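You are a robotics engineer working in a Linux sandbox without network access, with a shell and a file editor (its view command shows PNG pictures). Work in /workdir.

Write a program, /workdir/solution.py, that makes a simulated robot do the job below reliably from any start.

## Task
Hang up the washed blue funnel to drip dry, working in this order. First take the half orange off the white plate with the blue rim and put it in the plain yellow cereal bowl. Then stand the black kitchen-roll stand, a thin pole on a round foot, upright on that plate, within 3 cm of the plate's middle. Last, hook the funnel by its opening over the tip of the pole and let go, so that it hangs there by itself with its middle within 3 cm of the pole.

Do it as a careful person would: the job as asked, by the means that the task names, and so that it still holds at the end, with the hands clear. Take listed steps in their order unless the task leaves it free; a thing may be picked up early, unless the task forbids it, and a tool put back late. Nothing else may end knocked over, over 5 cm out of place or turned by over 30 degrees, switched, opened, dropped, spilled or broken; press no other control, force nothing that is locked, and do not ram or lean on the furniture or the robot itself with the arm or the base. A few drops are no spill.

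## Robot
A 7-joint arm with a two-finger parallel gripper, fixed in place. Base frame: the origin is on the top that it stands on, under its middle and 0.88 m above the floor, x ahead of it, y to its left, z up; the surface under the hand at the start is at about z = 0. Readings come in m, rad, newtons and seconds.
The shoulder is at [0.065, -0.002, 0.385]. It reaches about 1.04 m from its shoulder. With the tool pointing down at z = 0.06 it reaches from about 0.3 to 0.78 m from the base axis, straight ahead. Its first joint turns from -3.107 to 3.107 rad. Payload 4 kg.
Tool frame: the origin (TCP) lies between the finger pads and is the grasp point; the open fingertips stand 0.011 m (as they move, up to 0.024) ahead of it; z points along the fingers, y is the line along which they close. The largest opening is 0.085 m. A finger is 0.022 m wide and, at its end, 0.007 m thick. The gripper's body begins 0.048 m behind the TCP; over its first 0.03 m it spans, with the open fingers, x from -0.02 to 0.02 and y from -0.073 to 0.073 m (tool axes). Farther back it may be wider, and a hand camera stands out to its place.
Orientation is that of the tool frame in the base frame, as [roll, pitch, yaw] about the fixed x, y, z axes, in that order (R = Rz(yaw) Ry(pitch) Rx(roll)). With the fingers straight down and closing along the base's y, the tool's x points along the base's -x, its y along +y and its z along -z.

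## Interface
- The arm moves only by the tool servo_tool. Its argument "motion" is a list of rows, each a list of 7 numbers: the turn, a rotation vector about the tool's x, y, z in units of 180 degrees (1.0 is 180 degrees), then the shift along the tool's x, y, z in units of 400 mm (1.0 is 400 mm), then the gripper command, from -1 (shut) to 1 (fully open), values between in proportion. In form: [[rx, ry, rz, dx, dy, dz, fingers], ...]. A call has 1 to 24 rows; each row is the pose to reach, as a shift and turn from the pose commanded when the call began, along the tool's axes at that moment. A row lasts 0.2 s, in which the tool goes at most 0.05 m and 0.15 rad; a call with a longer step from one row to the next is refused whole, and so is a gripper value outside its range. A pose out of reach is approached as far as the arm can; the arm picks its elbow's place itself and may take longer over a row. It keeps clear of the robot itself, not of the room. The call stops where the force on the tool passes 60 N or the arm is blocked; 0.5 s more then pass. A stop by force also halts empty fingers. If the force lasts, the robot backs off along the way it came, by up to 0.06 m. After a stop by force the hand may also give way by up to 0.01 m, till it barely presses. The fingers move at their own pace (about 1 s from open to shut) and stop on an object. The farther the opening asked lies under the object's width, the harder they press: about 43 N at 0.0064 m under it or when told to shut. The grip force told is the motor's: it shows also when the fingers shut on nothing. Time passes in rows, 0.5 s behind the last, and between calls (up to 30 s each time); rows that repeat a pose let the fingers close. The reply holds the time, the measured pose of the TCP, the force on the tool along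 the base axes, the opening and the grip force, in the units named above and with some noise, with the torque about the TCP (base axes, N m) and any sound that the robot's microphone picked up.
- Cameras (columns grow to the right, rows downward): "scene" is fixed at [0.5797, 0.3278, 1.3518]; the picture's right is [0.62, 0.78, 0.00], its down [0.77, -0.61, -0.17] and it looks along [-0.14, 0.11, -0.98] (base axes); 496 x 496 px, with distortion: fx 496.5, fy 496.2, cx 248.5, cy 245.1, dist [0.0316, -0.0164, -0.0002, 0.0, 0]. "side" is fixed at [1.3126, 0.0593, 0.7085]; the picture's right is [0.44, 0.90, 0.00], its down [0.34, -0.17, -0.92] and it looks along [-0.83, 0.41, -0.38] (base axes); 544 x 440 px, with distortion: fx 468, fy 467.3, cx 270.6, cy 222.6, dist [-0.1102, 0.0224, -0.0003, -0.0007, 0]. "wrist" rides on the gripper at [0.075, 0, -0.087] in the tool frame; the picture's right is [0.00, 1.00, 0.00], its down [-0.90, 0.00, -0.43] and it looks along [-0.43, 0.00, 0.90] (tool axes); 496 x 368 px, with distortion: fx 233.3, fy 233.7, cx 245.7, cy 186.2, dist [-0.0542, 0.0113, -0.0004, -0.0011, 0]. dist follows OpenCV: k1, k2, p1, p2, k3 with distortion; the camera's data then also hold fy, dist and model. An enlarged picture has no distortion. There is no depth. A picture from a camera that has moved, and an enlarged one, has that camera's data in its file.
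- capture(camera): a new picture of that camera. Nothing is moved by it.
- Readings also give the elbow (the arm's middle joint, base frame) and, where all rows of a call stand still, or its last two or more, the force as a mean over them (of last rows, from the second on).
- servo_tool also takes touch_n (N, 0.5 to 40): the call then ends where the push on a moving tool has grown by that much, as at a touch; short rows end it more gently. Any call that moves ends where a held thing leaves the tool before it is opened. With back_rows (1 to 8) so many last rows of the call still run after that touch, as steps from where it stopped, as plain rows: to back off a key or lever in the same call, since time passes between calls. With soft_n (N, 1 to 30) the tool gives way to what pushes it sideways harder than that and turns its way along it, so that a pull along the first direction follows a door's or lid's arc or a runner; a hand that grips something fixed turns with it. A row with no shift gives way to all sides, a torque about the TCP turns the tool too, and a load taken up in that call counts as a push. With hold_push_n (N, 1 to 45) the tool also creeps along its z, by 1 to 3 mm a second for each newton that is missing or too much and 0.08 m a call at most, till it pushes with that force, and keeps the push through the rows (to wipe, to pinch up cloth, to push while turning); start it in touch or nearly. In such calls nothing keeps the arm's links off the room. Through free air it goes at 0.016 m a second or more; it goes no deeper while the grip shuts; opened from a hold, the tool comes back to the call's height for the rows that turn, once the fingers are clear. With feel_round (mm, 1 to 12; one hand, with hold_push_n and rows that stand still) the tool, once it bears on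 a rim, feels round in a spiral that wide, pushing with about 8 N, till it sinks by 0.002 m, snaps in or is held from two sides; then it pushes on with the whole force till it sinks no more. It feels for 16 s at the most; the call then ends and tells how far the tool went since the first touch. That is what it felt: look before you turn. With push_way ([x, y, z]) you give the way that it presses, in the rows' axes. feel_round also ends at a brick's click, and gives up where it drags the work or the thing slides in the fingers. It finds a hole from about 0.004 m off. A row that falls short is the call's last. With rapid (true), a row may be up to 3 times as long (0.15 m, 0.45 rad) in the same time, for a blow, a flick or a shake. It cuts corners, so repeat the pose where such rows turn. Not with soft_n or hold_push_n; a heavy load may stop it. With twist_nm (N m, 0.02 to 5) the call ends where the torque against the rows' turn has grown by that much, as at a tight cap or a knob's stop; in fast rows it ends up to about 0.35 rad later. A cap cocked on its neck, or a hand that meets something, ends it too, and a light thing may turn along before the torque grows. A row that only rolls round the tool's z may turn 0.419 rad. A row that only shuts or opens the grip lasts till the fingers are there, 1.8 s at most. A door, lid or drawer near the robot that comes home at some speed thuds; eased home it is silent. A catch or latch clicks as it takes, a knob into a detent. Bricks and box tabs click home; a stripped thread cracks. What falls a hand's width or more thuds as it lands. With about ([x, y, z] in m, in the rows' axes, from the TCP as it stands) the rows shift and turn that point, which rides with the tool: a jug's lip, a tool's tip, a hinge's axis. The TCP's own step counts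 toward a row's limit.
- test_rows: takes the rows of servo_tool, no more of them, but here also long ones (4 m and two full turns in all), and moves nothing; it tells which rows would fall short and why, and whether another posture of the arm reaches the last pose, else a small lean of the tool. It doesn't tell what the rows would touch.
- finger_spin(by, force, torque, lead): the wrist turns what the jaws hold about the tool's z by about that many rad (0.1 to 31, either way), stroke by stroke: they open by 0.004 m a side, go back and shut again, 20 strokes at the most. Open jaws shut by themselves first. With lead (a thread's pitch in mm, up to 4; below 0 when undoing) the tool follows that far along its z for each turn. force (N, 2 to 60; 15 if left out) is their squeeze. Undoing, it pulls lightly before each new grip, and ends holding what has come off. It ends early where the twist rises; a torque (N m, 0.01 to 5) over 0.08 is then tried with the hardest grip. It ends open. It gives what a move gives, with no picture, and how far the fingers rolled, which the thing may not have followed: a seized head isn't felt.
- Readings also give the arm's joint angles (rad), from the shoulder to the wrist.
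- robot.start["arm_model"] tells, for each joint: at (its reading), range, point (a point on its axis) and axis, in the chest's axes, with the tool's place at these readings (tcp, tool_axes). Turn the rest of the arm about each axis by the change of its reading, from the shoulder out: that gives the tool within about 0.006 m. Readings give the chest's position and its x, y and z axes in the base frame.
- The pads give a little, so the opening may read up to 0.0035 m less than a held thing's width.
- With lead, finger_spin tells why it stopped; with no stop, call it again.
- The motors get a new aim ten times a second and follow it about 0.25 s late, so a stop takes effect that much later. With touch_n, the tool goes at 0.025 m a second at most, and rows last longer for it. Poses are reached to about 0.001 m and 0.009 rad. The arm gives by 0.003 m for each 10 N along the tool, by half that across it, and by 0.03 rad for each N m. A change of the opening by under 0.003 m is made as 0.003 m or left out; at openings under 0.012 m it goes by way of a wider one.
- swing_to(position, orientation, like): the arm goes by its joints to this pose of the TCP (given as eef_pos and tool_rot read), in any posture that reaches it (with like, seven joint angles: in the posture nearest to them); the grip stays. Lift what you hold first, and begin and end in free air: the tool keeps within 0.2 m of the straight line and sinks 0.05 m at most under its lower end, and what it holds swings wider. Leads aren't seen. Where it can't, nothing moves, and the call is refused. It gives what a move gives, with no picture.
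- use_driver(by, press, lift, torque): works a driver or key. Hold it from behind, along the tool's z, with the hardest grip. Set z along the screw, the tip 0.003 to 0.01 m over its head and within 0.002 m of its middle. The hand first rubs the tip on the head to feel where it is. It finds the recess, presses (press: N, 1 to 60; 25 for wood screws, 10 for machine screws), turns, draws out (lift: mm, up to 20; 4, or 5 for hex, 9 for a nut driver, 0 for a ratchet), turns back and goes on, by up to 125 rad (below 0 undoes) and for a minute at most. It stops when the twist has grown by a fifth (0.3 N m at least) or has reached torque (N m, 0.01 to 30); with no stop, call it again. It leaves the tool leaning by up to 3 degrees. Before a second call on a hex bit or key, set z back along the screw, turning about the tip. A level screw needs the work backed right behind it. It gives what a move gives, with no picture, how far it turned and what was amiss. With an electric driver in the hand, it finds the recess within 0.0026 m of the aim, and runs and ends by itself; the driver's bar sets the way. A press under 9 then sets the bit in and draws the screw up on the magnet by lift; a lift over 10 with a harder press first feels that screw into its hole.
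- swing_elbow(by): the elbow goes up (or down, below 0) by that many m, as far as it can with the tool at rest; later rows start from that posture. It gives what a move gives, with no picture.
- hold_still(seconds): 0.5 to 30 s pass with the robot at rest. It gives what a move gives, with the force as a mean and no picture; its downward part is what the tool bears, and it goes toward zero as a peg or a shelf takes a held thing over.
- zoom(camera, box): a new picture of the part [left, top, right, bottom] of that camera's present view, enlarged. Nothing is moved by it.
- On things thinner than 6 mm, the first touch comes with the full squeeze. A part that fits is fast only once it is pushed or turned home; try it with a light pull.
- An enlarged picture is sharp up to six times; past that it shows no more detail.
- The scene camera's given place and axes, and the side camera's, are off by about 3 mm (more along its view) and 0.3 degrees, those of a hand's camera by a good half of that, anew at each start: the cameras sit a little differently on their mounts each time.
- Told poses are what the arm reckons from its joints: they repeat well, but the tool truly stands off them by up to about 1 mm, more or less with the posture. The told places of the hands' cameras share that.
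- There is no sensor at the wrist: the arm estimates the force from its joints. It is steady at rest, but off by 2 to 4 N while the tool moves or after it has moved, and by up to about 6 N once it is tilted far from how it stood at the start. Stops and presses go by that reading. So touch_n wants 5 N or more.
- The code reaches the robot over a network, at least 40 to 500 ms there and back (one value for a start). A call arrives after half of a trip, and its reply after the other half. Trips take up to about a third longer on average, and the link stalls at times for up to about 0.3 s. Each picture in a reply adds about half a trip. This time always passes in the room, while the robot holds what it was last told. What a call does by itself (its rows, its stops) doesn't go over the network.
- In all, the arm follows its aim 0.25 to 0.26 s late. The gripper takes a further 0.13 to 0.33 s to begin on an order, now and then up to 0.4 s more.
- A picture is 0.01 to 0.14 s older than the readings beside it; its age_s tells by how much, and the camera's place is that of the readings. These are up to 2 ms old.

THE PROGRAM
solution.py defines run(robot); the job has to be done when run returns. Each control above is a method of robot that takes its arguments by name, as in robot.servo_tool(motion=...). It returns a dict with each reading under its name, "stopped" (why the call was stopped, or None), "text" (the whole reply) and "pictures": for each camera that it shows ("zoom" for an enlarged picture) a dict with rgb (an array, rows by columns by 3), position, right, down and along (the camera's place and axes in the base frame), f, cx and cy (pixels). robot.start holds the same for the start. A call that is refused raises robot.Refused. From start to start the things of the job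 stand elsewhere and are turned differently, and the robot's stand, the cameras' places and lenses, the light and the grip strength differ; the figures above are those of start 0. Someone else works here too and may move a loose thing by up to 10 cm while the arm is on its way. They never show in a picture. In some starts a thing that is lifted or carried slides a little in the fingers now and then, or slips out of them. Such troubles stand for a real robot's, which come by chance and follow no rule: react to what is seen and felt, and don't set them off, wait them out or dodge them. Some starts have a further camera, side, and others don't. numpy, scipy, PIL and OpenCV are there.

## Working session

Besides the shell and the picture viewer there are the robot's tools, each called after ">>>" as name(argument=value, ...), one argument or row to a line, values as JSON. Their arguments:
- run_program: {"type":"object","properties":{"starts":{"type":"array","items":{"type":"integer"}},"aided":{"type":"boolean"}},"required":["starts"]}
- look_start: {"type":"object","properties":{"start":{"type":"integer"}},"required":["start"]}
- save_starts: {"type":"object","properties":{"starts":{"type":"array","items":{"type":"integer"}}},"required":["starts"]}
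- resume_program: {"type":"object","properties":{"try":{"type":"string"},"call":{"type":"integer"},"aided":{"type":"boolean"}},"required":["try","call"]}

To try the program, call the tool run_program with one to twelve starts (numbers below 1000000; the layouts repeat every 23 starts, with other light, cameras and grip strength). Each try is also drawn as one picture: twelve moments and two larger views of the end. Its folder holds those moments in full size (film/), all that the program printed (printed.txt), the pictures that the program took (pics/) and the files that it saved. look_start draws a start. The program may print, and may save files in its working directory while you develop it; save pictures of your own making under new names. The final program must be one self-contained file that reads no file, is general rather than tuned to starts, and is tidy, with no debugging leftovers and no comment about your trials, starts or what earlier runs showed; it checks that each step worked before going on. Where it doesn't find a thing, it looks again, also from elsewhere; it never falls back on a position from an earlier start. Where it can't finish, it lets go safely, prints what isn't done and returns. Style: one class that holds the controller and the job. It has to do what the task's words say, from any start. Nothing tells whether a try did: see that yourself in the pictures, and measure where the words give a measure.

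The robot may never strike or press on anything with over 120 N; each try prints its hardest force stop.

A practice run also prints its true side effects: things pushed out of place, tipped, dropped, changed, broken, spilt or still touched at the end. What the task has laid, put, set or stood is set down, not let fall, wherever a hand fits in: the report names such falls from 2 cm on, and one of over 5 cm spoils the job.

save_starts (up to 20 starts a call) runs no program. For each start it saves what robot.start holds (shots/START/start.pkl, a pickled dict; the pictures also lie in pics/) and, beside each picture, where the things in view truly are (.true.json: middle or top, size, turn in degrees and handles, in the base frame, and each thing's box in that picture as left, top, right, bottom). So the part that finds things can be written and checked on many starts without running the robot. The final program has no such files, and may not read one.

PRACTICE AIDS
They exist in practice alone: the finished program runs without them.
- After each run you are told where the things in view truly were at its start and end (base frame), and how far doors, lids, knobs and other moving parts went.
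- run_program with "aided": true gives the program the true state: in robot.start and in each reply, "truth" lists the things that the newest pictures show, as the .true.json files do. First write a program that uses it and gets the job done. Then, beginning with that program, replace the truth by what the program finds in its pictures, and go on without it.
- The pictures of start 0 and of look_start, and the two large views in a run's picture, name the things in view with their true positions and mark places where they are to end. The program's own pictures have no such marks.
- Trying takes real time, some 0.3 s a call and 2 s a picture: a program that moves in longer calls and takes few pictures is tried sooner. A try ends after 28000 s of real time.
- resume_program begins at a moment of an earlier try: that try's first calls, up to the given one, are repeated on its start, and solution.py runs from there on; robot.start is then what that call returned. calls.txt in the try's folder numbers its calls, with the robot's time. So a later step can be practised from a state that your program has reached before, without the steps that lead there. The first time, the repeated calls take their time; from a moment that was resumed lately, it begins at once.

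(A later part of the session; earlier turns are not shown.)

```bash
cd /workdir; ls; ls src runs | head -60; cat build.sh; cat src/00_head.py src/10_body.py
```

```text
base.txt
build.sh
data.py
job.py
kin.py
m2.py
m3.py
mont.py
pics
runs
shots
solution.py
src
start0
t1.py
t2.py
t3.py
t4.py
t5.py
t6.py
t7.py
t8.py
t9.py
tmp
runs:
003_start0
004_start7
005_start7
006_start0
006_start1
006_start10
006_start12
006_start14
006_start2
006_start3
006_start4
006_start5
006_start6
006_start8
006_start9

src:
00_head.py
10_body.py
20_see.py
#!/bin/bash
cd /workdir; cat src/*.py > job.py
"""Hang a funnel up to dry: half orange into the bowl, roll stand onto the plate, funnel over the pole.

All five things are solids of revolution. Each is found by colour and then measured by fitting its
outline to the edges in a picture. A pose is a pair (base, axis): the middle of the thing's underside
and the unit vector up its axis. Lengths are in metres, angles in radians.
"""
import itertools

import cv2
import numpy as np
from scipy.spatial.transform import Rotation

UP = np.array([0.0, 0.0, 1.0])

# Shapes: convex pieces, each a list of rings (radius, height above the base).
SHAPES = {
    "orange": [[(0.035, 0.0), (0.0338, 0.009), (0.0303, 0.0175), (0.0247, 0.0247), (0.0175, 0.0303),
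                (0.009, 0.0338), (0.001, 0.035)]],
    "bowl": [[(0.0635, 0.06), (0.052, 0.024), (0.035, 0.0)]],
    "plate": [[(0.0825, 0.0145)]],  # the middle of its blue band
    "stand": [[(0.0547, 0.005), (0.0547, 0.0)], [(0.0108, 0.005), (0.0108, 0.3)]],
    "funnel": [[(0.0573, 0.002), (0.0085, 0.072)], [(0.0085, 0.072), (0.006, 0.125)]],
}
HUES = {"orange": (12, 37), "bowl": (38, 64), "funnel": (205, 240)}  # degrees
BOWL_INSIDE = np.array([(0.0, 0.007), (0.033, 0.007), (0.049, 0.024), (0.0605, 0.061)])
PLATE_RADIUS, PLATE_WELL, PLATE_FLOOR = 0.09, 0.06, 0.0075
FOOT_RADIUS, POLE_RADIUS, POLE_HEIGHT = 0.055, 0.011, 0.3
FUNNEL_SEAT = 0.066  # how deep the pole's tip goes into the funnel

FULL_OPENING = 0.085


class FunnelJob:
    """The controller and the job."""

    def __init__(self, robot):
        self.robot = robot
        self.state = robot.start
        self.aim = self.tool_pose()  # the pose last commanded
        self.opening = FULL_OPENING  # the opening last commanded
        self.known = {}  # the last pose seen of each thing
        self.held = None  # name of the thing in the fingers
        self.in_hand = None  # its pose in the tool frame
        model = robot.start["arm_model"]
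        joints = np.array(model["point"]) + robot.start["chest position"]
        self.shoulder = self.at(joints[0], joints[1][2])
        self.upper_arm = np.linalg.norm(joints[3] - joints[1])
        self.forearm = np.linalg.norm(joints[5] - joints[3])
        self.hand = np.linalg.norm(np.subtract(model["tcp"], model["point"][5]))

    # ---------------------------------------------------------------- geometry of the robot

    @staticmethod
    def at(place, height):
        return np.array([place[0], place[1], height])

    @staticmethod
    def apart(first, second):
        """Level distance between two places."""
        return np.hypot(first[0] - second[0], first[1] - second[1])

    def tool_pose(self):
        return np.array(self.state["eef_pos"]), Rotation.from_euler("xyz", self.state["tool_rot"]).as_matrix()

    def outward(self, place):
        """The level direction from the arm's first axis to a place."""
        return self.at(place - self.shoulder, 0.0) / self.apart(place, self.shoulder)

    def facing(self, place, lean):
        """The tool pointing down and leaning away from the robot, with its camera on the far or upper side."""
        ahead = self.outward(place)
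        x, z = np.cos(lean) * ahead + np.sin(lean) * UP, np.sin(lean) * ahead - np.cos(lean) * UP
        return np.column_stack([x, np.cross(z, x), z])

    def stretch(self, position, turn):
        """Distance from the shoulder to the wrist, as a share of the longest."""
        return np.linalg.norm(position - self.hand * turn[:, 2] - self.shoulder) / (self.upper_arm + self.forearm)

    def elbow_for(self, position, turn, swivel=0.0):
        """The elbow's place for a tool pose, swung from its highest place by swivel."""
        line = position - self.hand * turn[:, 2] - self.shoulder
        length = np.linalg.norm(line)
        line /= length
        along = min((self.upper_arm ** 2 - self.forearm ** 2 + length ** 2) / (2 * length), self.upper_arm)
        side = np.cross(UP, line) / np.linalg.norm(np.cross(UP, line))
        out = np.cos(swivel) * np.cross(line, side) + np.sin(swivel) * side
        return self.shoulder + along * line + np.sqrt(self.upper_arm ** 2 - along ** 2) * out

    def arm_balls(self, position, turn, elbow):
        """Balls (x, y, z, radius) that cover the arm and the open hand."""
        wrist = position - self.hand * turn[:, 2]
        left = np.cross(UP, self.outward(wrist))
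        fork = elbow + 0.4 * (wrist - elbow)
        limbs = [(self.shoulder, elbow, 0.05, 0.05), (elbow, wrist, 0.048, 0.04),
                 (elbow + 0.028 * left, fork + 0.015 * left, 0.048, 0.04),
                 (elbow - 0.028 * left, 0.4 * self.shoulder + 0.6 * elbow, 0.048, 0.048)]
        for start, end, radius in [((0, 0, -self.hand), (0, 0, -0.1), 0.048),
                                   ((0, -0.02, -self.hand), (0, 0.02, -self.hand), 0.04),
                                   ((0.08, 0, -0.098), (-0.035, 0, -0.1), 0.026),
                                   ((0.055, -0.035, -0.15), (0.055, 0.035, -0.15), 0.024),
                                   ((0, -0.055, -0.09), (0, -0.055, -0.035), 0.024),
                                   ((0, 0.055, -0.09), (0, 0.055, -0.035), 0.024),
                                   ((0, -0.048, -0.03), (0, -0.046, 0.005), 0.013),
                                   ((0, 0.048, -0.03), (0, 0.046, 0.005), 0.013)]:
            limbs.append((position + turn @ start, position + turn @ end, radius, radius))
        return np.vstack([np.linspace(np.r_[start, first], np.r_[end, last], 2 + int(np.linalg.norm(end - start) / 0.02))
                          for start, end, first, last in limbs])

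    @staticmethod
    def fingertip(opening):
        """How far the fingertips stand ahead of the TCP; their links swing forward as they close."""
        return np.sqrt(0.0575 ** 2 - (opening / 2 - 0.0055) ** 2) - 0.033

    def hand_pieces(self, opening):
        """Corners of convex pieces that make up the gripper, in the tool frame."""
        pad, tip = opening / 2, self.fingertip(opening)
        finger = [(0.011, pad, tip), (0.011, pad + 0.0075, tip), (0.009, pad + 0.014, tip - 0.006),
                  (0.011, pad, tip - 0.04), (0.011, pad + 0.014, tip - 0.04)]
        links = [(0.017, pad, tip - 0.038), (0.014, pad + 0.014, tip - 0.037), (0.014, pad + 0.031, tip - 0.043),
                 (0.014, pad + 0.034, tip - 0.05), (0.014, 0.071, -0.088), (0.018, 0.008, -0.08)]
        palm = [(0.018, 0.0, -0.048), (0.018, 0.03, -0.048), (0.02, 0.0, -0.1), (0.02, 0.04, -0.1)]
        return [np.vstack([np.array(corners) * (x, y, 1) for x in (-1, 1)])
                for corners in (finger, links, palm) for y in (-1, 1)]
```

```bash
cd /workdir; cat src/20_see.py
```

```text
    # ---------------------------------------------------------------- pictures

    def look(self, camera="wrist"):
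        return self.prepare(self.robot.capture(camera=camera)["pictures"][camera], camera)

    def prepare(self, picture, camera):
        """A picture with its colour planes and a mask of what the robot and its load hide in it."""
        view = dict(picture, tints={})
        view["rgb"] = cv2.GaussianBlur(picture["rgb"].astype(np.float32) / 255, (0, 0), 0.6)
        view["hsv"] = cv2.cvtColor(view["rgb"], cv2.COLOR_RGB2HSV)
        position, turn = self.tool_pose()
        hidden = np.zeros(view["rgb"].shape[:2], np.uint8)
        if camera == "wrist":
            for piece in self.hand_pieces(self.state["grip_width"]):
                self.paint(hidden, self.project(view, position + piece @ turn.T))
        else:
            for ball in self.arm_balls(position, turn, np.array(self.state["elbow"])):
                centre = np.round(self.project(view, ball[:3])).astype(int)
                cv2.circle(hidden, centre.tolist(), int(ball[3] * self.scale(view, ball[:3])), 1, -1)
        view["robot"] = view["hidden"] = cv2.dilate(hidden, np.ones((9, 9), np.uint8))
        return view

    def hide(self, view, name, pose):
        """Mark what lies behind a thing as unseen."""
        view["hidden"] = view["hidden"] | cv2.dilate(self.silhouette(view, name, pose), np.ones((7, 7), np.uint8))

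    @staticmethod
    def project(view, points):
        offset = np.asarray(points) - view["position"]
        depth = np.maximum(offset @ view["along"], 0.005)
        x, y = offset @ view["right"] / depth, offset @ view["down"] / depth
        if "dist" in view:
            k1, k2, p1, p2, k3 = view["dist"]
            corner = (view["cx"] ** 2 + view["cy"] ** 2) / view["f"] ** 2
            r2 = np.minimum(x * x + y * y, 1.3 * corner)
            gain = 1 + r2 * (k1 + r2 * (k2 + r2 * k3))
            x, y = (x * gain + 2 * p1 * x * y + p2 * (r2 + 2 * x * x),
                    y * gain + 2 * p2 * x * y + p1 * (r2 + 2 * y * y))
        pixels = np.stack([view["cx"] + view["f"] * x, view["cy"] + view.get("fy", view["f"]) * y], -1)
        return np.clip(pixels, -5000, 5000)

    @staticmethod
    def scale(view, points):
        """Pixels per metre at these points."""
        return view["f"] / np.maximum((points - view["position"]) @ view["along"], 0.02)

    @staticmethod
    def sample(image, pixels, outside=0.0):
        pixels = np.asarray(pixels, np.float32)
        return cv2.remap(image, pixels[..., 0], pixels[..., 1], cv2.INTER_LINEAR, borderValue=outside)

    @staticmethod
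    def paint(mask, pixels):
        cv2.fillConvexPoly(mask, cv2.convexHull(np.round(pixels).astype(np.int32)), 1)

    @staticmethod
    def ramp(values, none, full):
        return np.clip((values - none) / (full - none), 0, 1)

    def tint(self, view, name):
        """How well each pixel has the thing's colour, from 0 to 1."""
        if name not in view["tints"]:
            hue, saturation, value = cv2.split(view["hsv"])
            if name == "plate":
                red, _, blue = cv2.split(view["rgb"])
                tint = self.ramp((blue - red) / (blue + red + 0.15), 0.0, 0.25)
            elif name == "stand":
                light = np.percentile(value, 85)
                tint = self.ramp(value / light, 0.65, 0.45) * self.ramp(saturation * value, 0.12, 0.07)
            else:
                low, high = HUES[name]
                least = 0.28 if name == "funnel" else 0.45
                tint = (self.ramp(hue, low - 2, low + 2) * self.ramp(hue, high + 2, high - 2)
                        * self.ramp(saturation, least, least + 0.15) * self.ramp(value, 0.06, 0.14))
            view["tints"][name] = tint.astype(np.float32)
        return view["tints"][name]

    # ---------------------------------------------------------------- fitting shapes

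    @staticmethod
    def across(axis):
        """Two unit vectors square to the axis and to each other."""
        first = np.cross(axis, np.eye(3)[np.argmin(np.abs(axis))])
        first /= np.linalg.norm(first)
        return first, np.cross(axis, first)

    def pieces(self, name, pose):
        """Points on the rings of each convex piece of a thing."""
        base, axis = pose
        first, second = self.across(axis)
        angles = np.linspace(0, 2 * np.pi, 48, endpoint=False)[:, None]
        circle = np.cos(angles) * first + np.sin(angles) * second
        return [np.vstack([base + height * axis + radius * circle for radius, height in rings])
                for rings in SHAPES[name]]

    def silhouette(self, view, name, pose):
        mask = np.zeros(view["rgb"].shape[:2], np.uint8)
        for piece in self.pieces(name, pose):
            self.paint(mask, self.project(view, piece))
        return mask

    def outline(self, view, name, pose):
        """Points of a thing that lie on its outline, their outward normals in the picture, and their piece."""
        hulls = []
        for piece in self.pieces(name, pose):
            pixels = self.project(view, piece).astype(np.float32)
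            order = cv2.convexHull(pixels, returnPoints=False)[:, 0]
            hulls.append((piece[np.r_[order, order[0]]], pixels[np.r_[order, order[0]]]))
        parts = []
        for index, (corners, pixels) in enumerate(hulls):
            steps = np.diff(pixels, axis=0)
            lengths = np.linalg.norm(steps, axis=1) + 1e-6
            ends = np.cumsum(lengths)
            marks = (np.arange(72) + 0.5) / 72 * ends[-1]
            edge = np.searchsorted(ends, marks)
            share = 1 - (ends[edge] - marks) / lengths[edge]
            points = corners[edge] + share[:, None] * np.diff(corners, axis=0)[edge]
            normals = steps[edge][:, ::-1] * [1, -1] / lengths[edge, None]
            keep = np.ones(len(points), bool)
            for other, (_, polygon) in enumerate(hulls):
                if other != index:
                    keep &= [cv2.pointPolygonTest(polygon, spot, True) < -2
                             for spot in self.project(view, points).tolist()]
            parts.append((points[keep], normals[keep], np.full(keep.sum(), index)))
        return [np.concatenate(column) for column in zip(*parts)]

    def edges(self, view, name, points, normals, reach):
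        """For outline points: how far out the thing's edge is (pixels, NaN for none), and which are in sight."""
        scale = self.scale(view, points)
        span = np.maximum(reach * scale, 2.5)
        side = 2.0 + (0.005 * np.median(scale) if name == "plate" else 0.0)
        shift = int(round(2 * side))
        offsets = np.arange(-int(2 * span.max()) - shift, int(2 * span.max()) + shift + 1) / 2
        pixels = self.project(view, points)[:, None] + offsets[:, None] * normals[:, None]
        tint = self.sample(self.tint(view, name), pixels)
        hidden = self.sample(view["hidden"], pixels, outside=1) > 0
        inner, outer = np.roll(tint, shift, 1), np.roll(tint, -shift, 1)
        if name == "plate":
            strength = tint - np.maximum(inner, outer)
            contrast = 5 * strength
        else:
            rgb = self.sample(view["rgb"], pixels)
            strength = np.linalg.norm(np.gradient(rgb, axis=1), axis=2)
            contrast = inner - outer
        blocked = hidden | np.roll(hidden, shift, 1) | np.roll(hidden, -shift, 1)
        merit = np.where((contrast > 0.4) & ~blocked & (np.abs(offsets) <= span[:, None]), strength * contrast, 0)
        best = np.argmax(merit / (1 + (offsets / span[:, None]) ** 2), axis=1)
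        around = np.clip(best[:, None] + np.arange(1 - shift, shift), 0, len(offsets) - 1)
        weights = np.maximum(np.take_along_axis(strength, around, 1), 0) ** 2 + 1e-12
        gaps = (weights * offsets[around]).sum(1) / weights.sum(1)
        return np.where(merit.max(1) > 0, gaps, np.nan), ~blocked[:, len(offsets) // 2]

    def fit(self, views, name, pose, slack, frame=np.eye(3), pivot=None):
        """Move a pose till the thing's outline lies on the edges seen.

        slack holds the expected shifts along, and turns about, the frame's axes; turns are about the pivot.
        """
        pivot = pose[0] if pivot is None else pivot
        change, moved = np.zeros(6), pose
        for reach in (0.016, 0.012, 0.007, 0.004, 0.003, 0.002):
            rows, gaps = [], []
            for view in views:
                points, normals, _ = self.outline(view, name, moved)
                gap, _ = self.edges(view, name, points, normals, reach)
                points, normals = points[np.isfinite(gap)], normals[np.isfinite(gap)]
                slopes = (self.project(view, points[:, None] + 1e-4 * np.eye(3))
                          - self.project(view, points)[:, None]) / 1e-4
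                pull = np.einsum("nij,nj->ni", slopes, normals)
                rows.append(np.hstack([pull @ frame, np.cross(points - pivot - frame @ change[:3], pull) @ frame]))
                gaps.append(gap[np.isfinite(gap)])
            rows, gaps = np.vstack(rows), np.concatenate(gaps)
            if len(gaps) < 8:
                break
            stiffness, step = np.asarray(slack, float) ** -2, np.zeros(6)
            for _ in range(6):
                misses = gaps - rows @ step
                weights = 1 / (1 + (misses / max(0.7, 1.5 * np.median(np.abs(misses)))) ** 2) ** 2
                step = np.linalg.solve(rows.T * weights @ rows + np.diag(stiffness),
                                       rows.T @ (weights * gaps) - stiffness * change)
            change += step
            turn = Rotation.from_rotvec(frame @ change[3:]).as_matrix()
            moved = (pivot + frame @ change[:3] + turn @ (pose[0] - pivot), turn @ pose[1])
        return moved

    def agreement(self, view, name, pose, need=0.8):
        """How well a pose explains a picture, from 0 to 1; less where under need of the outline is in sight."""
        points, normals, piece = self.outline(view, name, pose)
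        gaps, in_sight = self.edges(view, name, points, normals, 0.003)
        misses = np.nan_to_num(gaps, nan=99) / (0.9 + 0.0012 * self.scale(view, points))
        hits = in_sight / (1 + misses ** 4)
        shares = [hits[part].sum() / max(in_sight[part].sum(), need * part.sum(), 1) for part in (piece == 0, piece >= 0)]
        if name in ("plate", "bowl"):
            return np.mean(shares)
        inside = self.tint(view, name)[self.silhouette(view, name, pose) > view["hidden"]]
        return np.mean(shares) * self.ramp(inside.mean(), 0.5, 0.9) if inside.size else 0.0

    def plan_view(self, view, image, middle, half, height, cell):
        """An image seen from straight above on a level square: the cells' places, values and visibility."""
        ticks = np.arange(-half, half, cell)
        places = np.stack(np.meshgrid(middle[0] + ticks, middle[1] + ticks, [height]), -1)[:, :, 0]
        pixels = self.project(view, places)
        return places, self.sample(image, pixels), self.sample(view["hidden"], pixels, outside=1) == 0

    def candidates(self, view, name, middle, half):
        """Likely places of an upright thing: where its widest ring stands out from what is round it."""
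        cell = 0.003
        radius, height = SHAPES[name][0][0]
        places, tint, seen = self.plan_view(view, self.tint(view, name), middle, half + 0.1, height, cell)
        ticks = np.arange(-34, 35) * cell
        out = np.hypot(ticks, ticks[:, None]) - radius
        if name == "plate":
            kernels = (np.abs(out) < 0.003, np.abs(np.abs(out) - 0.009) < 0.003)
        else:
            kernels = (out < 0, np.abs(out - 0.011) < 0.008)
        means = []
        for kernel, guess in zip(kernels, (0.0, 0.2)):
            kernel = (kernel / kernel.sum()).astype(np.float32)
            means.append((cv2.filter2D(tint * seen, -1, kernel) + 0.1 * guess)
                         / (cv2.filter2D(seen.astype(np.float32), -1, kernel) + 0.1))
        merit = means[0] - means[1]
        merit[np.linalg.norm(places[..., :2] - middle[:2], axis=2) > half] = 0
        peaks = np.argwhere((merit == cv2.dilate(merit, np.ones((13, 13)))) & (merit > max(0.05, 0.5 * merit.max())))
        return [places[tuple(peak)] for peak in sorted(peaks, key=lambda peak: -merit[tuple(peak)])[:5]]

    def support(self, place):
        """Height of what a thing rests on at this place."""
        plate = self.known.get("plate")
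        on_plate = plate is not None and self.apart(place, plate[0]) < PLATE_WELL
        return PLATE_FLOOR if on_plate else 0.0

    def spot(self, view, name, middle, half, need=0.8):
        """The pose of an upright thing within half of the middle, or None."""
        best, found = 0.55, None
        for place in self.candidates(view, name, middle, half):
            start = (self.at(place, 0.0 if name in ("plate", "bowl") else self.support(place)), UP)
            pose = self.fit([view], name, start, [0.03, 0.03, 1e-4, 1e-4, 1e-4, 1e-4])
            merit = self.agreement(view, name, pose, need)
            if merit > best:
                best, found = merit, (self.at(pose[0], start[0][2]), UP)
        self.merit = best
        return found
```

```bash
cd /workdir; cat solution.py
```

```text
import numpy as np, pickle, time
from scipy.spatial.transform import Rotation as Rot
def project(pic,X):
    X=np.asarray(X,float); d=X-pic['position']
    z=d@pic['along']; x=d@pic['right']/z; y=d@pic['down']/z
    if 'dist' in pic:
        k1,k2,p1,p2,k3=pic['dist']; r2=x*x+y*y; g=1+k1*r2+k2*r2**2+k3*r2**3
        x,y=x*g+2*p1*x*y+p2*(r2+2*x*x),y*g+p1*(r2+2*y*y)+2*p2*x*y
    return np.stack([pic['cx']+pic['f']*x,pic['cy']+pic.get('fy',pic['f'])*y],-1)
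def ori(az,tilt):
    return Rot.from_euler('z',az).as_matrix()@Rot.from_euler('y',-tilt).as_matrix()@np.diag([1,-1,-1.])
def azof(p): return np.arctan2(p[1],p[0]-0.06)
class X:
    def __init__(s,robot):
        s.robot=robot; s.r=robot.start; s.st=robot.start; s.log=[]; s.g=1; s.T={t['name']:t for t in robot.start.get('truth',[])}
    def pose(s): return np.array(s.r['eef_pos']),Rot.from_euler('xyz',s.r['tool_rot']).as_matrix()
    def move(s,p,R=None,w=None,step=0.045,hold=0,**kw):
        if w is not None: s.g=w/0.085*2-1
        p0,R0=s.pose()
        if R is None: R=R0
        if p is None: p=p0
        d=R0.T@(np.array(p)-p0); v=Rot.from_matrix(R0.T@R).as_rotvec()
        n=int(max(np.linalg.norm(d)/step,np.linalg.norm(v)/(step*3)))+1
        if n+hold>24:
            s.move(p0+R0@d/2,R0@Rot.from_rotvec(v/2).as_matrix(),step=step,**kw); return s.move(p,R,step=step,hold=hold,**kw)
        rows=[list(v*min(k,n)/n/np.pi)+list(d*min(k,n)/n/0.4)+[s.g] for k in range(1,n+1+hold)]
        r=s.r=s.robot.servo_tool(motion=[[float(x) for x in row] for row in rows],**kw)
        print('%.1f'%r['time'],np.round(p,4),r['eef_pos'],'F',r['contact_force'],'w',r['grip_width'],r['gripper_force'],'q',r['joint angles'],(r['stopped'] or '')[:30],[v for k,v in r.items() if k not in s.st and 'allow' not in k and 'mean' not in k and 'stopped' not in k])
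        if r['stopped'] and 'changed by as much' not in r['stopped']:
            print('TROUBLE',r['text']); s.snap('trouble_w'); s.snap('trouble_s','scene'); s.snap('trouble_side','side'); s.show('orange half','funnel','roll stand'); raise SystemError
        return r
    def snap(s,name,cam='wrist',at=None,size=None):
        if at is None: r=s.robot.capture(camera=cam)
        else:
            pic=s.st['pictures'][cam]; uv=project(pic,at); h=size/2*pic['f']/((np.array(at)-pic['position'])@pic['along'])
            H,W=pic['rgb'].shape[:2]
            r=s.robot.zoom(camera=cam,box=[int(max(0,uv[0]-h)),int(max(0,uv[1]-h)),int(min(W,uv[0]+h)),int(min(H,uv[1]+h))])
        s.log.append((name,list(r['pictures'].values())[0],{k:v for k,v in s.r.items() if k!='pictures'},r.get('truth')))
        s.T.update({t['name']:t for t in r.get('truth',[])})
        return r
    def c(s,n): return np.array(s.T[n]['centre'])
    def show(s,*ns):
        for n in ns: print('   ',s.T[n])
    def save(s): pickle.dump(s.log,open('log.pkl','wb'))
UP=np.array([0,0,1.])
def dof(p): return np.hypot(p[0]-.06,p[1])
def tilt_for(p):
    for t in sorted(np.radians(np.arange(-30,70,1.)),key=abs):
        d=dof(p)-.3095*np.sin(t); z=p[2]+.3095*np.cos(t)-.385
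        if d>.265 and np.hypot(d,z)<.715: return t
def run(robot):
    import builtins,functools
    global print
    F=open('out.txt','w'); print=functools.partial(builtins.print,file=F,flush=True)
    x=X(robot)
    try: job(x,robot)
    except SystemError: pass
    finally: x.save()
def job(x,robot):
    def at(p,z): return np.array([p[0],p[1],z])
    def look(n,*show):
        x.snap(n); print(n,[(t['name'],t['centre'],t.get('tilt')) for t in x.log[-1][3] if t['name'] in ('orange half','bowl','roll stand','side plate','funnel')])
    s=x.c('roll stand'); b=x.c('bowl'); az=azof(s)
    p=np.array([.06+.42*np.cos(az),.42*np.sin(az),.48])
    x.r=robot.swing_to(position=p.tolist(),orientation=Rot.from_matrix(ori(az,0.3)).as_euler('xyz').tolist(),like=[az,0.2,0,1.4,0,1.3,0]); print(x.r['time'],x.r['joint angles'])
    look('survey')
    def grab_stand():
        s=x.c('roll stand'); x.move(at(s,.36),ori(azof(s),0),w=.085); look('stand_above')
        s=x.c('roll stand'); x.move(at(s,.36)); x.move(at(s,.275),step=.025); look('stand_at'); x.move(None,w=0,hold=1); return s
    b=x.c('bowl'); u=np.array([np.cos(azof(b)),np.sin(azof(b)),0]); v=np.cross(UP,u); lat=(s-[.06,0,0])@v
    if abs(lat)<.09:
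        f=x.c('funnel'); U=at(f,0)-at(x.c('side plate'),0); U/=np.linalg.norm(U); V=np.cross(UP,U)
        s=grab_stand(); lat=(s-[.06,0,0])@v
        t=s+v*(.1-lat)
        if (t-f)@V>.11: t=s+v*(-.1-lat)
        x.move(at(s,.287),step=.02); x.move(at(t,.287),step=.02); look('stand_parking')
        x.move(at(t,.27),touch_n=6); x.move(None,w=.085,hold=1); x.move(at(t,.42)); look('parked')
    o=x.c('orange half'); t=tilt_for(at(o,.03)); R=ori(azof(o),t)
    x.move(at(o,.42),R); x.move(at(o,.12),R); look('orange_above')
    o=x.c('orange half'); g=at(o,.0085)-R[:,2]*.0165+UP*.011*abs(np.sin(t))
    x.move(at(g,.12),R); x.move(at(g,.045),R); x.move(g,R,touch_n=6); look('orange_at'); x.move(None,w=0,hold=1); x.move(at(g,.06),step=.02); look('orange_up')
    x.move(at(g,.37)); b=x.c('bowl')
    def plan(b):
        d=dof(b); u=np.array([np.cos(azof(b)),np.sin(azof(b)),0])
        beta=np.interp(d,[.87,.9,.93,.95,.965,.98,1.],[28,35,42,47,51,55,61]); z=np.interp(d,[.93,.95,.965,.98,1.],[.056,.058,.06,.064,.068]); dx=np.interp(d,[.95,.965,.98,1],[-.004,-.006,-.01,-.016])
        return at(b,z)+u*dx,ori(azof(b),np.radians(beta)),u
    p,R,u=plan(b)
    x.move(at(p-u*.2,.37),R); x.move(at(p-u*.03,.16),R); look('bowl_above')
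    p,R,u=plan(x.c('bowl')); x.move(at(p,.12),R); look('bowl_near'); x.move(p,R,touch_n=6); look('bowl_in'); x.snap('side_in','side',p,.25)
    x.move(None,w=.077,hold=2); x.move(at(p,.12),R,step=.02);  x.move(at(p-u*.03,.16),R,w=.085); look('bowl_done')
    x.move(at(p-u*.2,.40),R)
    s=grab_stand(); x.move(at(s,.32),step=.02); look('stand_up'); print(robot.hold_still(seconds=.5)['text'])
    t=x.c('side plate'); x.move(at(t,.32),ori(azof(t),0),step=.025); look('stand_over'); t=x.c('side plate'); x.move(at(t,.32))
    x.move(at(t,.27),touch_n=6); look('stand_down'); x.move(None,w=.085,hold=1); x.move(at(t,.42)); look('stand_done')
    def fax():
        T=x.T['funnel']; y=np.radians(T['yaw']); return x.c('funnel')-.01*np.array([np.cos(y),np.sin(y),0])
    f=fax(); R=ori(azof(f),tilt_for(at(f,.102)))
    x.move(at(f,.42)-u*.2,R); x.move(at(f,.18),R); look('funnel_above')
    f=fax(); R=ori(azof(f),tilt_for(at(f,.102))); x.move(at(f,.18),R); x.move(at(f,.102),R,step=.025); look('funnel_at'); x.move(None,w=0,hold=1); x.move(at(f,.14),step=.02); look('funnel_up')
    s=x.c('roll stand'); u=np.array([np.cos(azof(s)),np.sin(azof(s)),0]); R=ori(azof(s),tilt_for(at(f,.102)))
    x.move(at(s+u*.2,.14),R); x.move(at(s+u*.2,.44),R); look('funnel_high'); x.move(at(s+u*.07,.44),R); look('funnel_near'); s=x.c('roll stand'); x.move(at(s,.44),R); look('funnel_over')
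    x.move(at(s,.365),step=.02); x.move(at(s,.33),touch_n=5); look('funnel_down'); x.snap('side_f','side',at(s,.3),.25); x.move(None,w=.085,hold=1); x.move(at(s,.47)); look('funnel_done')
    x.move(at(s+u*.1,.47)); look('end'); x.snap('scene_end','scene')
```

```bash
cd /workdir; cat data.py kin.py; cat t7.py; cat t9.py; cat t3.py; cat m3.py m2.py
```

```text
import pickle,json,glob,numpy as np
NAMES={'orange half':'orange','bowl':'bowl','roll stand':'stand','side plate':'plate','funnel':'funnel'}
def base(t):
    c=np.array(t['centre'],float); n=NAMES[t['name']]
    if n=='funnel': y=np.radians(t['yaw']); c-=.01*np.array([np.cos(y),np.sin(y),0])
    c[2]-=t['size'][2]/2
    return c
def truth(T): return {NAMES[t['name']]:(base(t),t['tilt']) for t in T if t['name'] in NAMES}
def scenes():
    for d in sorted(glob.glob('shots/*'),key=lambda s:int(s[6:])):
        st=pickle.load(open(d+'/start.pkl','rb'))
        yield d,st,truth(json.load(open(d+'/pics/000_scene.true.json'))['things'])
import numpy as np, pickle, cv2
from scipy.spatial.transform import Rotation as Rot
def rotv(v): return Rot.from_rotvec(v).as_matrix()
class Arm:
    def __init__(s,st):
        m=st['arm_model']; s.c=np.array(st['chest position'])
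        s.at=np.array(m['at']); s.pt=np.array(m['point'])+s.c; s.ax=np.array(m['axis']); s.ax/=np.linalg.norm(s.ax,axis=1)[:,None]
        s.tcp=np.array(m['tcp'])+s.c; s.R=np.array(m['tool_axes']).T; s.rng=np.array(m['range'])
    def fk(s,q):
        R=np.eye(3);t=np.zeros(3);P=[];A=[]
        for i in range(7):
            P.append(R@s.pt[i]+t);A.append(R@s.ax[i])
            Ri=rotv(s.ax[i]*(q[i]-s.at[i])); t=t+R@(s.pt[i]-Ri@s.pt[i]); R=R@Ri
        return R@s.tcp+t,R@s.R,np.array(P),np.array(A)
def project(pic,X):
    X=np.asarray(X,float); d=X-pic['position']
    z=d@pic['along']; x=d@pic['right']/z; y=d@pic['down']/z
    if 'dist' in pic:
        k1,k2,p1,p2,k3=pic['dist']; r2=x*x+y*y; g=1+k1*r2+k2*r2**2+k3*r2**3
        x,y=x*g+2*p1*x*y+p2*(r2+2*x*x),y*g+p1*(r2+2*y*y)+2*p2*x*y
    return np.stack([pic['cx']+pic['f']*x,pic['cy']+pic.get('fy',pic['f'])*y],-1)
from data import *; import job,time,cv2,sys
class R: pass
res={}
t0=time.time()
for d,st,T in scenes():
    r=R(); r.start=st; J=job.FunnelJob(r); v=J.prepare(st['pictures']['scene'],'scene')
    for n in ['plate','orange','bowl','funnel','stand']:
        p=J.spot(v,n,np.array([0.06,0,0]),1.15)
        if p is None: print(d,n,'none',J.agreement(v,n,J.fit([v],n,(T[n][0],job.UP),[.03,.03]+[1e-4]*4))); continue
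        J.known[n]=p; e=J.apart(p[0],T[n][0]); res.setdefault(n,[]).append((e,J.merit))
        if e>.02: print(d,n,'WRONG',p[0],J.merit)
        # best false match
        v2=dict(v); J.hide(v2,n,p)
        for c in J.candidates(v2,n,np.array([0.06,0,0]),1.15):
            q=J.fit([v2],n,(J.at(c,0),job.UP),[.03,.03]+[1e-4]*4); res.setdefault(n+'_false',[]).append((0,J.agreement(v2,n,q)))
print(time.time()-t0)
for n,v in res.items(): v=np.array(v); print(n,len(v),'err',np.percentile(v[:,0],[50,90,100]).round(4),'merit',np.percentile(v[:,1],[0,10,50,90,99,100]).round(2))
from data import *; import job,time,cv2,sys; from job import UP
class R: pass
res={}
W={'survey':['plate','orange','stand','funnel'],'stand_above':['stand'],'stand_at':['stand'],'parked':['stand'],'orange_above':['plate','orange'],'orange_at':['orange','plate'],'bowl_near':['bowl'],'bowl_in':['bowl'],'bowl_done':['bowl'],'stand_up':['plate'],'stand_over':['plate'],'stand_done':['plate','stand'],'funnel_above':['funnel'],'funnel_at':['funnel'],'funnel_over':['plate','stand'],'scene_end':['bowl']}
H={'stand_parking':'stand','orange_up':'orange','bowl_above':'orange','bowl_near':'orange','bowl_in':'orange','stand_up':'stand','stand_over':'stand','stand_down':'stand','funnel_up':'funnel','funnel_high':'funnel','funnel_near':'funnel','funnel_over':'funnel','funnel_down':'funnel'}
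SL={'orange':[.004,.002,.01,.02,.05,.01],'stand':[.003,.001,.02,.02,.2,.01],'funnel':[.004,.001,.01,.04,.2,.01]}
for d in sorted(glob.glob('runs/00[56]*')):
    r=R(); r.start=pickle.load(open('shots/%s/start.pkl'%d.split('start')[1],'rb')); J=job.FunnelJob(r)
    for tag,p,st,T0 in pickle.load(open(d+'/log.pkl','rb')):
        if tag.startswith('side'): continue
        J.state=st; T=truth(T0); v=J.prepare(p,'scene' if 'scene' in tag else 'wrist'); J.known['plate']=(T['plate'][0],UP) if 'plate' in T else J.known['plate']
        tcp,Rm=J.tool_pose()
        if tag in H and st['grip_width']>.005:
            n=H[tag]; b={'orange':.018,'stand':.275,'funnel':.102}[n]
            ax=-Rm[:,2]; pose=J.fit([v],n,(tcp-ax*b,ax),SL[n],Rm,tcp); m=J.agreement(v,n,pose,.4)
            t=[t for t in T0 if NAMES.get(t['name'])==n][0]; c=pose[0]+pose[1]*t['size'][2]/2
            tc=T[n][0]+UP*t['size'][2]/2; e=Rm.T@(c-tc); ti=np.degrees(np.arccos(pose[1][2]))-t['tilt']
            res.setdefault(('held',n,tag),[]).append((*e,ti,m))
            if m<.7 or np.linalg.norm(e)>.012: print(d,tag,'held',e.round(4),ti,m)
            J.hide(v,n,pose)
        for n in W.get(tag,[]):
            q=J.spot(v,n,T[n][0]+[.03,.02,0],.15,.4)
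            if q is None: print(d,tag,n,'none',round(J.agreement(v,n,(T[n][0],UP),.4),2)); continue
            e=Rm.T@(q[0]-T[n][0]); res.setdefault(('seen',n,tag),[]).append((*e,0,J.merit))
            if np.linalg.norm(e)>.008: print(d,tag,n,'BAD',e.round(4),J.merit)
for k in sorted(res):
    v=np.array(res[k]); print(k,len(v),'med',(np.median(v[:,:3],0)*1000).round(1),'sd',(v[:,:3].std(0)*1000).round(1),'tilt',np.abs(v[:,3]).max().round(1),'merit',np.percentile(v[:,4],[0,50]).round(2))
import numpy as np
def hand(w):
    e=np.sqrt(.0575**2-(.037-(.085-w)/2)**2)-.044; h=w/2; P=[]
    prof=[(h+.007,.011+e,.011),(h+.008,.005+e,.011),(h+.014,.004+e,.008),(h+.014,-.024+e,.011),(h+.02,-.030+e,.014),(h+.031,-.033+e,.014),(h+.034,-.04+e,.014),(h+.034,-.09,.014)]
    prof2=[(h,.011+e,.011),(h,-.026+e,.011),(h,-.032+e,.018),(.02,-.05,.018),(0,-.048,.016)]
    for pr in (prof,prof2):
      for a,b in zip(pr,pr[1:]):
        for t in np.linspace(0,1,8):
            y,z,x=np.array(a)*(1-t)+np.array(b)*t
            for sx in(-1,0,1): P.append([sx*x,y,z])
    for z in (-.083,-.1,-.12):
        for y in (0,.02): P.append([-.052,y,z])
    return np.array(P),e
prof=np.array([[0,.005],[.033,.005],[.049,.024],[.0605,.061]])
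def clear(P):
    r=np.hypot(P[...,0],P[...,1]); Q=np.stack([r,P[...,2]],-1); best=np.full(r.shape,9.)
    for a,b in zip(prof,prof[1:]):
        t=np.clip((Q-a)@(b-a)/((b-a)@(b-a)),0,1); best=np.minimum(best,np.linalg.norm(Q-a-t[...,None]*(b-a),axis=-1))
    inside=(r<.0645)&(P[...,2]<np.interp(r,prof[:,0],prof[:,1]))
    return np.minimum(np.where(inside,-best,best),P[...,2]).min(-1)
H,_=hand(0.076); _,e=hand(.069)
for alpha in (0,20,35):
  print('alpha',alpha)
  a=np.radians(alpha)
  for d in (.87,.9,.93,.95,.965,.98,1.0):
   for L in (0.7345,):
    best=None
    for beta in np.radians(np.arange(20,75,2)):
        z=np.array([np.sin(beta),0,-np.cos(beta)]); x=np.array([np.cos(beta),0,np.sin(beta)]); R=np.stack([x,np.cross(z,x),z],1)
        g=beta-a; n=np.array([np.sin(g),0,-np.cos(g)]); m=np.array([np.cos(g),0,np.sin(g)])
        C=z*(.011+e)+n*(.0015+.011*np.sin(a)*0.5)-x*.011*(alpha>0)*0.5
        th=np.linspace(0,np.pi,13); O=C+.035*(np.cos(th)[:,None]*m+np.sin(th)[:,None]*[0,1,0])
        X,Z=np.meshgrid(np.arange(-.05,.02,.002),np.arange(.02,.1,.002)); T=np.stack([X,0*X,Z],-1).reshape(-1,3)
        W=T-.3095*z; ok=np.hypot(d+W[:,0],W[:,2]-.385)<=L
        T=T[ok]
        if not len(T): continue
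        ok=(clear(T[:,None]+H@R.T)>.003)&(clear(T[:,None]+O)>0.0)
        T=T[ok]
        if not len(T): continue
        k=T[:,2].argmin(); com=T[k]+C-n*.0175
        if best is None or com[2]<best[0]: best=(com[2],np.degrees(beta),T[k],com,clear(T[k]+O),(T[k]+O)[:,2].min(),np.hypot(d+T[k,0]-.3095*z[0],T[k,2]-.3095*z[2]-.385))
    if best: print(d,'fall %.3f'%(best[0]-.0255),'beta %.0f'%best[1],'tcp',best[2].round(3),'gap %.3f low %.3f L %.3f'%best[4:])
import sys,cv2,pickle
from mont import mont
log=pickle.load(open(sys.argv[1]+'/log.pkl','rb')); names=sys.argv[3:]
sel=[l for l in log if l[0] in names] if names else log
cv2.imwrite('tmp/a.png',mont([l[1]['rgb'] for l in sel],int(sys.argv[2]),[l[0] for l in sel])[...,::-1])
import sys,cv2
from mont import mont
out=sys.argv[1]; cols=int(sys.argv[2]); fs=sys.argv[3:]
ims=[cv2.imread(f) for f in fs]
cv2.imwrite(out,mont(ims,cols,[f.split('/')[-1][:-4] for f in fs]))
```

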